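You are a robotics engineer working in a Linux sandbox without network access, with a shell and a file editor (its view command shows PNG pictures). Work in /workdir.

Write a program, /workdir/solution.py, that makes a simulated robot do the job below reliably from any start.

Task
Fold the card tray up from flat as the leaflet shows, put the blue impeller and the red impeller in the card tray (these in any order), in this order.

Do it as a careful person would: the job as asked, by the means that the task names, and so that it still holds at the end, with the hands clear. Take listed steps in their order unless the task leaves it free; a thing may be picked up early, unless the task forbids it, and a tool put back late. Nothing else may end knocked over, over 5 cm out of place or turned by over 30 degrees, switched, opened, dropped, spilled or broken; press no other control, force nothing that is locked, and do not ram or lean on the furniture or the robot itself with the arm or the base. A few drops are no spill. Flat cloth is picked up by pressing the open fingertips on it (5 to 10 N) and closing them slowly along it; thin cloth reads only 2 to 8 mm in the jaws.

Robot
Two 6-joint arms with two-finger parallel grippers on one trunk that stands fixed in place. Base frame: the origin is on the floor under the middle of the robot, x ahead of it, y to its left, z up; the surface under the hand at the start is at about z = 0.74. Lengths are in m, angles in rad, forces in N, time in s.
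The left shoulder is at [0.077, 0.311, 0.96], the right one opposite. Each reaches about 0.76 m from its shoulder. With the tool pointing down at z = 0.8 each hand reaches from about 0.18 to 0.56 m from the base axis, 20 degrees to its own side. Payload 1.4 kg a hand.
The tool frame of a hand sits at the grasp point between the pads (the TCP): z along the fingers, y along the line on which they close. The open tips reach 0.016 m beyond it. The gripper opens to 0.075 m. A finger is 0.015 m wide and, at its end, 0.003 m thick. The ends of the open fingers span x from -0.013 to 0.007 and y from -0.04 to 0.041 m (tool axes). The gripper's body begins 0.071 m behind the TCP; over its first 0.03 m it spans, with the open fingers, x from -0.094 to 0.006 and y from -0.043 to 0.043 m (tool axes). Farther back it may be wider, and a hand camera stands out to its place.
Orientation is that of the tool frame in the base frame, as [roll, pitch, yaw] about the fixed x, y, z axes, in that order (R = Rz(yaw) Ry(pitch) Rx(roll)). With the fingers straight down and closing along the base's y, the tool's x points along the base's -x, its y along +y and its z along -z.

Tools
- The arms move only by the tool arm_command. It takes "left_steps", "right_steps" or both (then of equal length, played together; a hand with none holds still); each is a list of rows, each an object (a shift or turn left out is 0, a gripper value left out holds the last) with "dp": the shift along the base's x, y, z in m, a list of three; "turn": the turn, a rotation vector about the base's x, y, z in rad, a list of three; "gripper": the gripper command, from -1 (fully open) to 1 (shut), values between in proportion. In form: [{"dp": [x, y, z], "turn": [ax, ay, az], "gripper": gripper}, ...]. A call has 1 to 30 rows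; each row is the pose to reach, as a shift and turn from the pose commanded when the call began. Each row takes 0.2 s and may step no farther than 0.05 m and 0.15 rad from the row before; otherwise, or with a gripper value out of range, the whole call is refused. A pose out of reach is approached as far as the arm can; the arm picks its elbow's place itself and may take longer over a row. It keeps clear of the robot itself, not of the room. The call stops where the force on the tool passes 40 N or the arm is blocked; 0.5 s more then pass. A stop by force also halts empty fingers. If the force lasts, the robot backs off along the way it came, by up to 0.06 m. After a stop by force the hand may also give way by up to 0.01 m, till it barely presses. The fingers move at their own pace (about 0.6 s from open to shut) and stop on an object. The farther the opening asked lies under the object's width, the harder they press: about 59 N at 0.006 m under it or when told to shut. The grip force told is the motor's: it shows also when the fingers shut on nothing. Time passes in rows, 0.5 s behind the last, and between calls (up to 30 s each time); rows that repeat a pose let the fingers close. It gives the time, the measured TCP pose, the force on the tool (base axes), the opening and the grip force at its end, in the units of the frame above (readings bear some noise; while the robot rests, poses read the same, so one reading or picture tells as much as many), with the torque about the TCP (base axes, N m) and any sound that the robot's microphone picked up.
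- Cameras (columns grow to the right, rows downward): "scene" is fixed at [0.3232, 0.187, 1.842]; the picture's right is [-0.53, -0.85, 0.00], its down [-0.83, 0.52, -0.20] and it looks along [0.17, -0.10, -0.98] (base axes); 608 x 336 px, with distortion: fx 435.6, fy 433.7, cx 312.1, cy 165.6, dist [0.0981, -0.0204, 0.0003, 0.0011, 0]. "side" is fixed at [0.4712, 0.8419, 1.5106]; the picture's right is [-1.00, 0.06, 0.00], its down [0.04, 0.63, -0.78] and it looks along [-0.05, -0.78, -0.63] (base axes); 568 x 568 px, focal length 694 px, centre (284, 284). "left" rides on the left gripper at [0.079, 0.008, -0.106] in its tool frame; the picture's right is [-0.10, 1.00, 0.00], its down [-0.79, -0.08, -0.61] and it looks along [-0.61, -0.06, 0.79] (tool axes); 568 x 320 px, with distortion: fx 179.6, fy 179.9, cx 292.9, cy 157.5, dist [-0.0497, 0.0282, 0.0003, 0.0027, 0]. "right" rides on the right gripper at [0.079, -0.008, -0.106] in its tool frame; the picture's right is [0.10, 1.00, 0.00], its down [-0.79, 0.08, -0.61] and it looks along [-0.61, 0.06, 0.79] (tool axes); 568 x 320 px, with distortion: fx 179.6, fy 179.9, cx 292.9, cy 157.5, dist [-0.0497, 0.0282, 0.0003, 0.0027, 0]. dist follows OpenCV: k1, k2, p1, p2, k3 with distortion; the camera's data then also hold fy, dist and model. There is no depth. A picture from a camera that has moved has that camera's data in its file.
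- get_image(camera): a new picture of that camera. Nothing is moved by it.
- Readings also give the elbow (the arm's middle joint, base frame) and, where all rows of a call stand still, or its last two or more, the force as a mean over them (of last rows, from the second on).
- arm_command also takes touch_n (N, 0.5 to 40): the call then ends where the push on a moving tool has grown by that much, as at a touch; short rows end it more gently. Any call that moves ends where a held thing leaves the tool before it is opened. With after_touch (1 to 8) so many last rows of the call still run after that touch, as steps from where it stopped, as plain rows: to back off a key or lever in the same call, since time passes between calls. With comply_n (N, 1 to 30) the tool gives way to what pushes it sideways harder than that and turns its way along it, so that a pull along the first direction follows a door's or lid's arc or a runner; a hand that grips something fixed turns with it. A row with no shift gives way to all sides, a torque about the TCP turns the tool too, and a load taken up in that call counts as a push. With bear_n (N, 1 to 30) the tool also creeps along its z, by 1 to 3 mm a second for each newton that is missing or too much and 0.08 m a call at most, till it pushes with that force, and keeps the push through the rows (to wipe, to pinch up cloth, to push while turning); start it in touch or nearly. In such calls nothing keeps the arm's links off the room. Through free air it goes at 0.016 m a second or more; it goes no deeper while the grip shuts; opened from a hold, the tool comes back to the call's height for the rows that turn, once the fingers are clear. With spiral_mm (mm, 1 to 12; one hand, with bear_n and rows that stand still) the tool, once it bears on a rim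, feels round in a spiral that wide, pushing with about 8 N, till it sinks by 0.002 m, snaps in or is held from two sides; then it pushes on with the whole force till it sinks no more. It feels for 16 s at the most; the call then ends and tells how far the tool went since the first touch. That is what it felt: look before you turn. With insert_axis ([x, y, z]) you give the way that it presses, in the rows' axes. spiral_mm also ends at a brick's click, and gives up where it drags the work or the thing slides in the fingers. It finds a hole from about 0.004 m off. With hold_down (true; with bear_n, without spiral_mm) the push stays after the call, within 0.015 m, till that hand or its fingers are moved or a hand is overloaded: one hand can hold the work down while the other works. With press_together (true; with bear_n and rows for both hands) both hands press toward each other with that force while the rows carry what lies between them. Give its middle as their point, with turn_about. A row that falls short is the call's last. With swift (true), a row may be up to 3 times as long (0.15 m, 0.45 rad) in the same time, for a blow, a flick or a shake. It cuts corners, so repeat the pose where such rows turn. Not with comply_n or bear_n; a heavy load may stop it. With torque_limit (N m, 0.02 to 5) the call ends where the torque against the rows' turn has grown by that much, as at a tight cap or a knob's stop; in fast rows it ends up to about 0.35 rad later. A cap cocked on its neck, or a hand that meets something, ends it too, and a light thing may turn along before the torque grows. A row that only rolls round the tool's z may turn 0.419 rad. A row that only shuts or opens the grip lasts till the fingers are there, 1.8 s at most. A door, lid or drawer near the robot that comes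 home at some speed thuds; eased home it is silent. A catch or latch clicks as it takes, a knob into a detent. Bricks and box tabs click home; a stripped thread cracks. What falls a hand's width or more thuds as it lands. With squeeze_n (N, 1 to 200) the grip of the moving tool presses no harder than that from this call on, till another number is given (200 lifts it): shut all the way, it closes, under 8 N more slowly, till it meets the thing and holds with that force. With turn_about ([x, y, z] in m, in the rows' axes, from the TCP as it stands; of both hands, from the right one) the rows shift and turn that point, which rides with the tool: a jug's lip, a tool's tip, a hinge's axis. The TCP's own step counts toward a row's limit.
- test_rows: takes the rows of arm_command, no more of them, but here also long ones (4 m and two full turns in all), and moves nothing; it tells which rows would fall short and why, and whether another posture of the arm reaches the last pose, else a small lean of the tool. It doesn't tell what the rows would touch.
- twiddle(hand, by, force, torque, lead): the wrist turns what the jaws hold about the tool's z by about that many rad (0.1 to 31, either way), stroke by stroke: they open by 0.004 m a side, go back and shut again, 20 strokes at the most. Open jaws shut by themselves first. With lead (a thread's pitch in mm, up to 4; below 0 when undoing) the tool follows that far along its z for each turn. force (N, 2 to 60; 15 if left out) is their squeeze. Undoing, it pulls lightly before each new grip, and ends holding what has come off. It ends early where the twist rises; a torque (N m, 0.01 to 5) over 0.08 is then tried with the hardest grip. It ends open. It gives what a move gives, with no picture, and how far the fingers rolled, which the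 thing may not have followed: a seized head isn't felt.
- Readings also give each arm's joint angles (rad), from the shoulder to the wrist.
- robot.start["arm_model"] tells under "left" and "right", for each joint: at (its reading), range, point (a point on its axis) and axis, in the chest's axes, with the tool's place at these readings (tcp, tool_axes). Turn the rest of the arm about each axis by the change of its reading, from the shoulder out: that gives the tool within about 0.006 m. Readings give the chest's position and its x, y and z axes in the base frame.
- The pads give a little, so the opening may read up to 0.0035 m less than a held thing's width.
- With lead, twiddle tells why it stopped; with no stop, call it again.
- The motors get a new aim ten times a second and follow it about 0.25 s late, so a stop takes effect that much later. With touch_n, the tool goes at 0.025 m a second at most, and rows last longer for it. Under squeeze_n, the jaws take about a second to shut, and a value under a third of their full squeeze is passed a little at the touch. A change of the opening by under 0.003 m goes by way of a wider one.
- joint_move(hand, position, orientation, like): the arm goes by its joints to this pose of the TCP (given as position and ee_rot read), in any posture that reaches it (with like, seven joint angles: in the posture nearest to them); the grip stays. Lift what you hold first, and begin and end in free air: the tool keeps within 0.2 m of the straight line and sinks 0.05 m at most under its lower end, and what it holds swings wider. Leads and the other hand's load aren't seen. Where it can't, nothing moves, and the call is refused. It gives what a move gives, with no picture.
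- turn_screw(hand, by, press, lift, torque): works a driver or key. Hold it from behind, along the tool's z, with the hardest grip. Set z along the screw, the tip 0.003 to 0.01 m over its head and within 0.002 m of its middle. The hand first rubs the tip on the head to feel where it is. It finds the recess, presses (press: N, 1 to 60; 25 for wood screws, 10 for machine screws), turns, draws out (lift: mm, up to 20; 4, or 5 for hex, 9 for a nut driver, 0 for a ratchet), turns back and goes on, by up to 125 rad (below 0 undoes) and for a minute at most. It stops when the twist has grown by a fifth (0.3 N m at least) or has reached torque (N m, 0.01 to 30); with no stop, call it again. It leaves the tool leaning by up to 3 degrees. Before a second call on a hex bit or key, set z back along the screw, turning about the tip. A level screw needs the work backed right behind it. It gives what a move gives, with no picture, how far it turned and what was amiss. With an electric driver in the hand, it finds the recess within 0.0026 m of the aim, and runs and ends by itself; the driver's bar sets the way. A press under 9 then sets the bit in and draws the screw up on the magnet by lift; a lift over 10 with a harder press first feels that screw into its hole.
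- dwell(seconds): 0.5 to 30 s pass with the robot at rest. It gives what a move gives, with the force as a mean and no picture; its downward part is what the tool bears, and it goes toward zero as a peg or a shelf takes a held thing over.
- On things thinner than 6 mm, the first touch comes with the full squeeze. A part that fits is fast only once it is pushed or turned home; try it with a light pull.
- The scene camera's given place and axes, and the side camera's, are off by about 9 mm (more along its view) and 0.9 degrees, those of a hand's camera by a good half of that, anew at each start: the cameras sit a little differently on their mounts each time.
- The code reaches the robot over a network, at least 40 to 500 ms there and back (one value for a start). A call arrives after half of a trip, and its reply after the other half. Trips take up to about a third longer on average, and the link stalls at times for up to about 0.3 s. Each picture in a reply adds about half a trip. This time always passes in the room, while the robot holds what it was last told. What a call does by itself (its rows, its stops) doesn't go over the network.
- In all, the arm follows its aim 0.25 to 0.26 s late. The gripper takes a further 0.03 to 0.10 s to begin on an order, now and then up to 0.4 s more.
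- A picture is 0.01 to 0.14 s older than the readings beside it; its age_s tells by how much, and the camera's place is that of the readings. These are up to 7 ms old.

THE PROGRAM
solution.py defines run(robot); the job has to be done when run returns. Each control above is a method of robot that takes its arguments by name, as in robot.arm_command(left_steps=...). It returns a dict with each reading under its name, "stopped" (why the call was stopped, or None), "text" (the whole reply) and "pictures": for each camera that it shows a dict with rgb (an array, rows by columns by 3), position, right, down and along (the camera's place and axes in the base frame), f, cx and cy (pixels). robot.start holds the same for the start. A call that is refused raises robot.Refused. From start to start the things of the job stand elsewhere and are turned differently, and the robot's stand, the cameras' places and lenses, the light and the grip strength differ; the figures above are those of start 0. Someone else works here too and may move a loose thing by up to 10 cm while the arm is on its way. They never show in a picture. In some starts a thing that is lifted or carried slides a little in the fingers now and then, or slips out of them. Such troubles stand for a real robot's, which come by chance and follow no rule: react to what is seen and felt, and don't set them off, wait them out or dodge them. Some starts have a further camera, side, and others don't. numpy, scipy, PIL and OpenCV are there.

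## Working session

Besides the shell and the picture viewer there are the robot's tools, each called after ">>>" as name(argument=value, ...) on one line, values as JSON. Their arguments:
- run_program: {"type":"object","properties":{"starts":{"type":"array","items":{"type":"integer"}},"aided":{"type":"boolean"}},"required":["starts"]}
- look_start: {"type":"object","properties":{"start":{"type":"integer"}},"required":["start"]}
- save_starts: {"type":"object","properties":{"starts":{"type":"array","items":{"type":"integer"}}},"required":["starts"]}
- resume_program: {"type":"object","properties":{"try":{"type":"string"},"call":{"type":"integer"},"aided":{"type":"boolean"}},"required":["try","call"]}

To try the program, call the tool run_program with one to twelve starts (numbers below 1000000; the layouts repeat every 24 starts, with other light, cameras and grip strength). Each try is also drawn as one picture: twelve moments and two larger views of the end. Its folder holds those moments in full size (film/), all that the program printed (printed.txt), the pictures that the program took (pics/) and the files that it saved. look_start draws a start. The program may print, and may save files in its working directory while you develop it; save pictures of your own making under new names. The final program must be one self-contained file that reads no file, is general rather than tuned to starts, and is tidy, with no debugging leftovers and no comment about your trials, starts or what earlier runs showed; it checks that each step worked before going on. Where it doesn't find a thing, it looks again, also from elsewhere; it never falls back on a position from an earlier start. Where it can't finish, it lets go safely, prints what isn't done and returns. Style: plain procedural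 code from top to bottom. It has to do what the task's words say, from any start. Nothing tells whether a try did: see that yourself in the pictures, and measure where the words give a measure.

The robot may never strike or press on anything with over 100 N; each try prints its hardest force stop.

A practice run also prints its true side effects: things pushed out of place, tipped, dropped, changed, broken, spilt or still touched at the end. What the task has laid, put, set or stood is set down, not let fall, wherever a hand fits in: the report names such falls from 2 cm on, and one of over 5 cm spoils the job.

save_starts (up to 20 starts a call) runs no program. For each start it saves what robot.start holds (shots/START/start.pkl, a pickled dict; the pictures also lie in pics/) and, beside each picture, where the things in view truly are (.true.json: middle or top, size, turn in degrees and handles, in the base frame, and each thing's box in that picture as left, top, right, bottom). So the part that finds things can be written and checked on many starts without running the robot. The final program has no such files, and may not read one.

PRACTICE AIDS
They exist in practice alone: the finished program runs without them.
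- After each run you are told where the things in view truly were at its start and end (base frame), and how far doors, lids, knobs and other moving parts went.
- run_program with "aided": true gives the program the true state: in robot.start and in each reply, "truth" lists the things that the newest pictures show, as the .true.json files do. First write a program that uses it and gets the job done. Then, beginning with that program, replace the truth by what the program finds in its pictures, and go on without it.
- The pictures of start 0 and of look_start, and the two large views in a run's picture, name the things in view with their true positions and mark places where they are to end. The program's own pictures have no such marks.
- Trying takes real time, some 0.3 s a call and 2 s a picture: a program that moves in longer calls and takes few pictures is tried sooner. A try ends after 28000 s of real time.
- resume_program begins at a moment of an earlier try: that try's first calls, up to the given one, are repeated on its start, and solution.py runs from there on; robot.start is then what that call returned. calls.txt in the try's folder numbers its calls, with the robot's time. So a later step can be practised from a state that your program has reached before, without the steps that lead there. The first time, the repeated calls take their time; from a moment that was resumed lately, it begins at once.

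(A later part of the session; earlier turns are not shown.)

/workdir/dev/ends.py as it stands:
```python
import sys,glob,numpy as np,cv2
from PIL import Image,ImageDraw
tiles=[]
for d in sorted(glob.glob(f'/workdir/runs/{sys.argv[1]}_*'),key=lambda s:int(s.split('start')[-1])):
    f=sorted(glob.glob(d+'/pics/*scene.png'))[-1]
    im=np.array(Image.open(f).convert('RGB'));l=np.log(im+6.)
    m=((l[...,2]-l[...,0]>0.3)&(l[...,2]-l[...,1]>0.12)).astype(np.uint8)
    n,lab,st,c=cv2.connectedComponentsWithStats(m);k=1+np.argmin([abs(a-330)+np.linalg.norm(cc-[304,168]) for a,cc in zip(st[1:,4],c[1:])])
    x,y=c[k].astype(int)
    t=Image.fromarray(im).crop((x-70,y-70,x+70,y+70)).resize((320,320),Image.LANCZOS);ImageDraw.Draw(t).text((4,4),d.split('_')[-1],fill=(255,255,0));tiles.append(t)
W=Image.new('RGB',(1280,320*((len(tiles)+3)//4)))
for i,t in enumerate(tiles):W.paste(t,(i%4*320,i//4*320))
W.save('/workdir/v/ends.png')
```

```bash
cd /workdir && python3 dev/ends.py 069; for d in runs/069_start*; do echo "== $d"; cat $d/printed.txt; done; md5sum solution.py
```

```text
== runs/069_start10819
== runs/069_start12020
== runs/069_start13221
== runs/069_start14422
== runs/069_start15623
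== runs/069_start2412
== runs/069_start3613
== runs/069_start4814
== runs/069_start6015
== runs/069_start7216
== runs/069_start8417
== runs/069_start9618
495453461621950c1ecb83c0b8ec77d4  solution.py
```

View /workdir/v/ends.png

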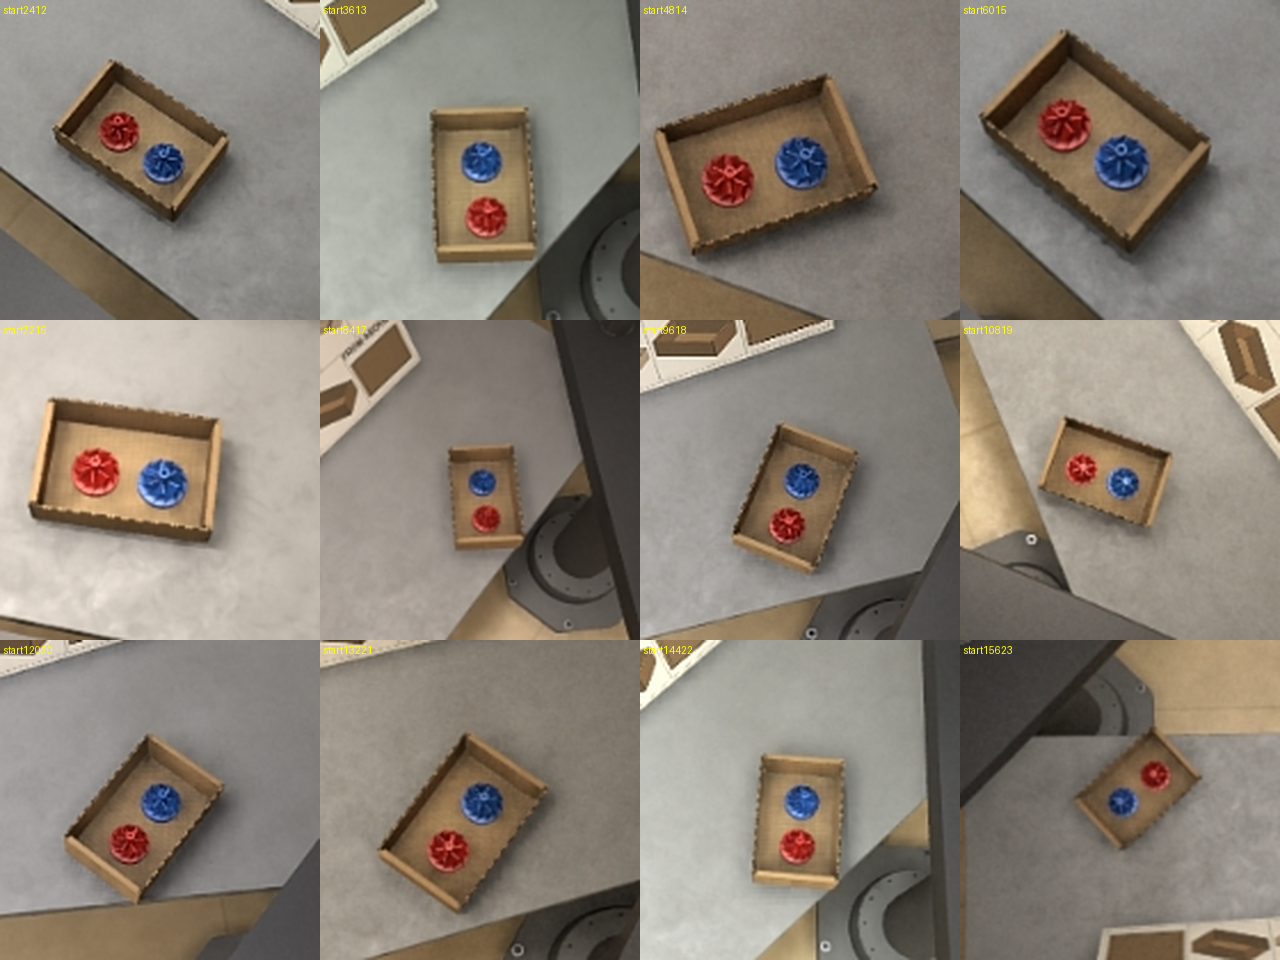

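```bash
cd /workdir && for s in 7216 13221; do echo "== $s"; head -3 runs/069_start$s/calls.txt; grep -n -i -E "stop|force|block" runs/069_start$s/calls.txt | cut -c1-220 | head -20; ls runs/069_start$s; done; echo; grep -n -i -E "thud|slip|left the|leaves" runs/069_start*/calls.txt | cut -c1-200 | head
```

```text
== 7216
1 0.8 s joint_move
2 3.8 s arm_command
3 4.6 s joint_move
calls.txt
film
film.png
pics
printed.txt
solution.py
== 13221
1 0.8 s joint_move
2 2.3 s arm_command
3 3.1 s joint_move
calls.txt
film
film.png
pics
printed.txt
solution.py
```

```bash
cd /workdir && for d in runs/067_start* runs/069_start*; do echo -n "$d: "; awk '{print}' $d/calls.txt | wc -l; done; sed -n 1,40p solution.py; tail -70 solution.py
```

```text
runs/067_start10807: 349
runs/067_start12008: 337
runs/067_start13209: 390
runs/067_start14410: 311
runs/067_start15611: 396
runs/067_start2400: 353
runs/067_start3601: 375
runs/067_start4802: 352
runs/067_start6003: 370
runs/067_start7204: 401
runs/067_start8405: 350
runs/067_start9606: 369
runs/069_start10819: 351
runs/069_start12020: 396
runs/069_start13221: 373
runs/069_start14422: 350
runs/069_start15623: 408
runs/069_start2412: 391
runs/069_start3613: 360
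runs/069_start4814: 382
runs/069_start6015: 349
runs/069_start7216: 396
runs/069_start8417: 348
runs/069_start9618: 354
"""Fold the card tray as the leaflet shows, then put both impellers into it.

Lengths are in metres and angles in radians, except in the hand paths, which
are written in millimetres and degrees in the frame of one side of the tray.
"""
import collections
import itertools
import re

import cv2
import numpy as np
from scipy.ndimage import map_coordinates
from scipy.optimize import least_squares
from scipy.spatial.transform import Rotation

HANDS = ('left', 'right')
COLOURS = ('blue', 'red')
OTHER = {'left': 'right', 'right': 'left'}
TABLE = 0.74
UP = np.array([0.0, 0.0, 1.0])

S = {}  # all that the program knows about the robot and the things


class Trouble(Exception):
    """A step did not go as it should."""


# ---------------------------------------------------------------- the arms

SHOULDER = {'left': np.array([0.06, 0.3, 0.96]), 'right': np.array([0.06, -0.3, 0.96])}
UPPER_ARM, FOREARM, FOREARM_BEND = 0.264, np.hypot(0.245, 0.06), np.arctan2(0.06, 0.245)
LINKS = np.array([[0, 0, 0], [0.02, 0, 0], [0, 0, 0.264], [0.245, 0, 0.06], [0, 0, -0.074], [0, 0, 0]])
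AXES = (2, 1, 1, 1, 0, 2)
ZERO = np.array([0, 0, np.pi / 2, np.pi / 2, 0, 0])
WRIST = np.array([-0.044, 0, -0.1663])  # in the tool frame
DOWN = np.diag([-1.0, 1.0, -1.0])
LOW = np.array([-2.5, -1.5359, 0.0349, -1.5359, -1.5359, -2.0595])
HIGH = np.array([2.5, 2.0595, 3.0543, 1.5359, 1.5359, 2.0595])
STIFFNESS = np.array([80, 80, 80, 10, 10, 10.0])

def let_go():
    """Put back what is carried, open both hands where they are and lift them clear."""
    for hand in HANDS:
        start_afresh(hand)
    if S['load']:
        attempt(put_back)
    S['holder'] = S['load'] = None
    for hand in HANDS:
        start_afresh(hand)
        p, _ = true_pose(hand, S['now'][hand])
        if p[2] < TABLE + 0.13:
            gap = min(finger_gap(hand) + 0.025, OPEN / 1000)
            heights = np.arange(0.015, TABLE + 0.15 - p[2], 0.015)
            rows = [S['now'][hand]] * 3 + [raised(hand, S['now'][hand], height, 0) for height in heights]
            attempt(send, hand, with_lead(hand, rows), [gap] * len(rows), squeeze_n=200)


def recover():
    """Get both hands out of the way and see how things stand."""
    let_go()
    for hand in HANDS:
        park(hand)
    if 'calibrated' in S['done']:
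        locate()


def persist(name, step, *details):
    """Repeat a step till it reports success."""
    troubles, upset = 0, False
    while name not in S['done']:
        S['tried'][name] += 1
        if S['tried'][name] > 24 or troubles > 5:
            raise Trouble(f'{step.__name__} did not work')
        try:
            if upset:
                recover()
                upset = False
            if step(*details):
                S['done'].add(name)
        except (Trouble, S['robot'].Refused) as trouble:
            print(f'{step.__name__}: {trouble}')
            troubles, upset = troubles + 1, True


def work():
    persist('calibrated', calibrate)
    persist(('wall', FAR_WALL), fold_wall, FAR_WALL, 150, 80, wall_needs(NEAR_WALL))
    persist(('wall', NEAR_WALL), fold_wall, NEAR_WALL, 130, 62, [[clamping_task(0, FAR_WALL)]] + held_needs(2, FAR_WALL))
    for end in (2, 0):
        for wall in (FAR_WALL, NEAR_WALL):
            persist(('ear', end, wall), fold_ear, end, wall)
    for end in (0, 2):
        persist(('end', end), roll_end, end)
    for colour in (*COLOURS, COLOURS[0]):  # the first one is checked again at the end
        S['done'].discard(colour)
        persist(colour, put_in, colour)


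def run(robot):
    begin(robot)
    if not attempt(work):
        let_go()
    for hand in HANDS:
        attempt(park, hand)
    if not {('end', 0), ('end', 2)} <= S['done']:
        print('Not done: the tray is not folded up.')
    for colour in COLOURS:
        if colour not in S['done']:
            print(f'Not done: the {colour} impeller is not in the tray.')
```

View /workdir/runs/069_start7216/film.png

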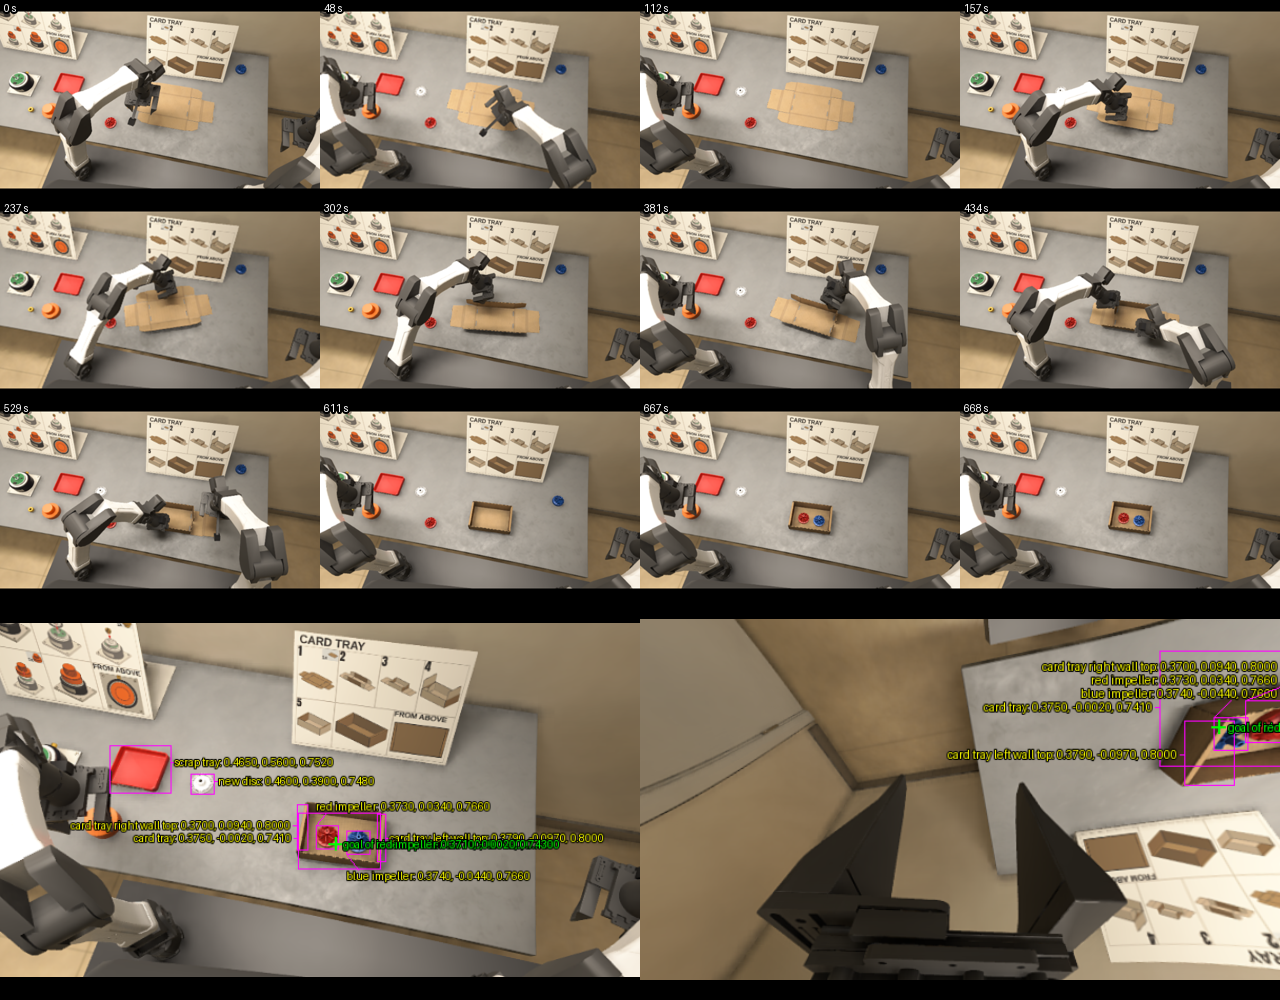

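View /workdir/runs/069_start13221/film.png

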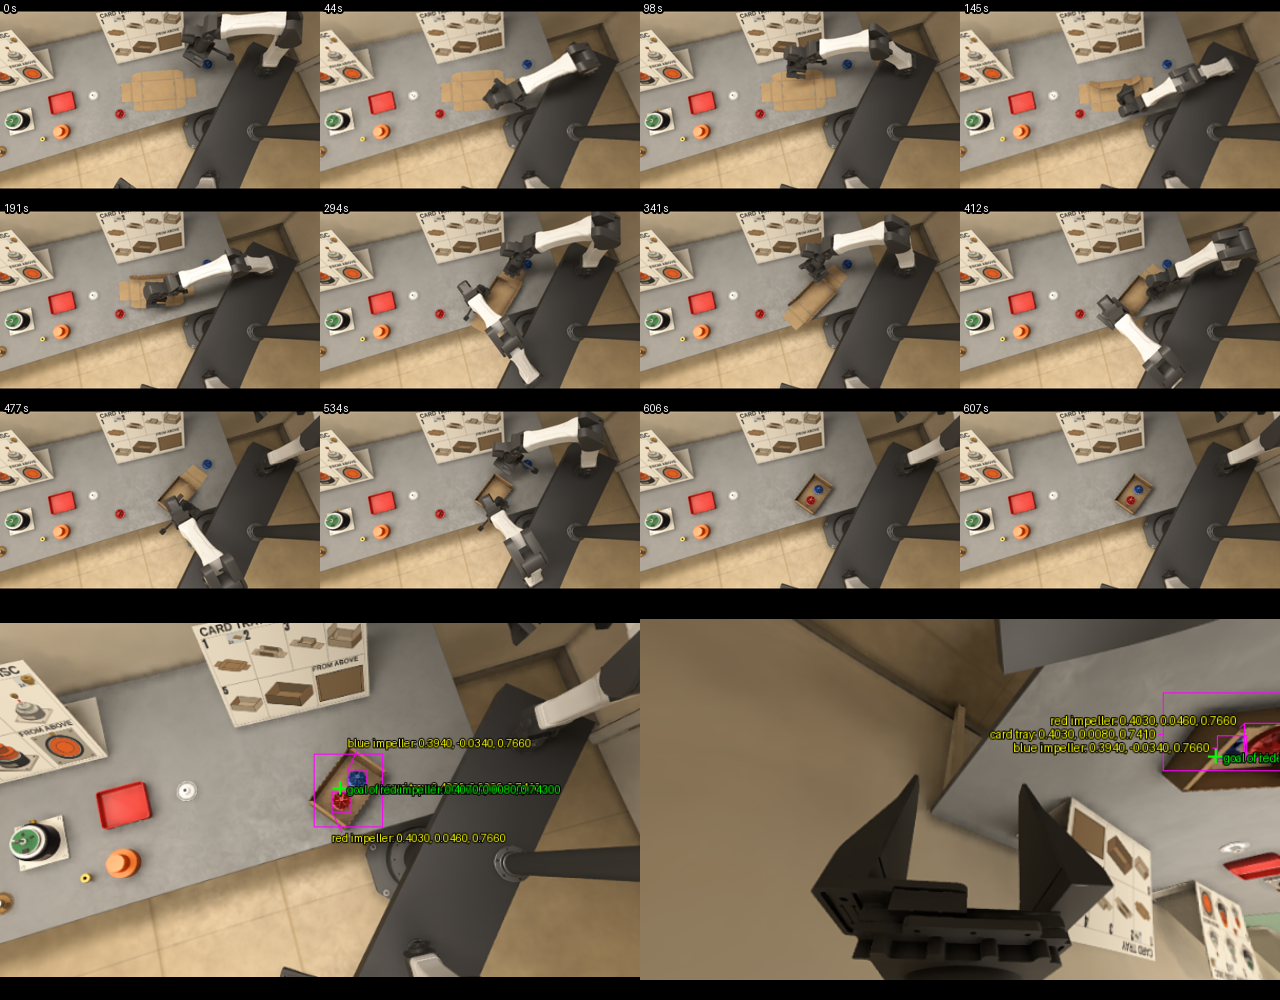

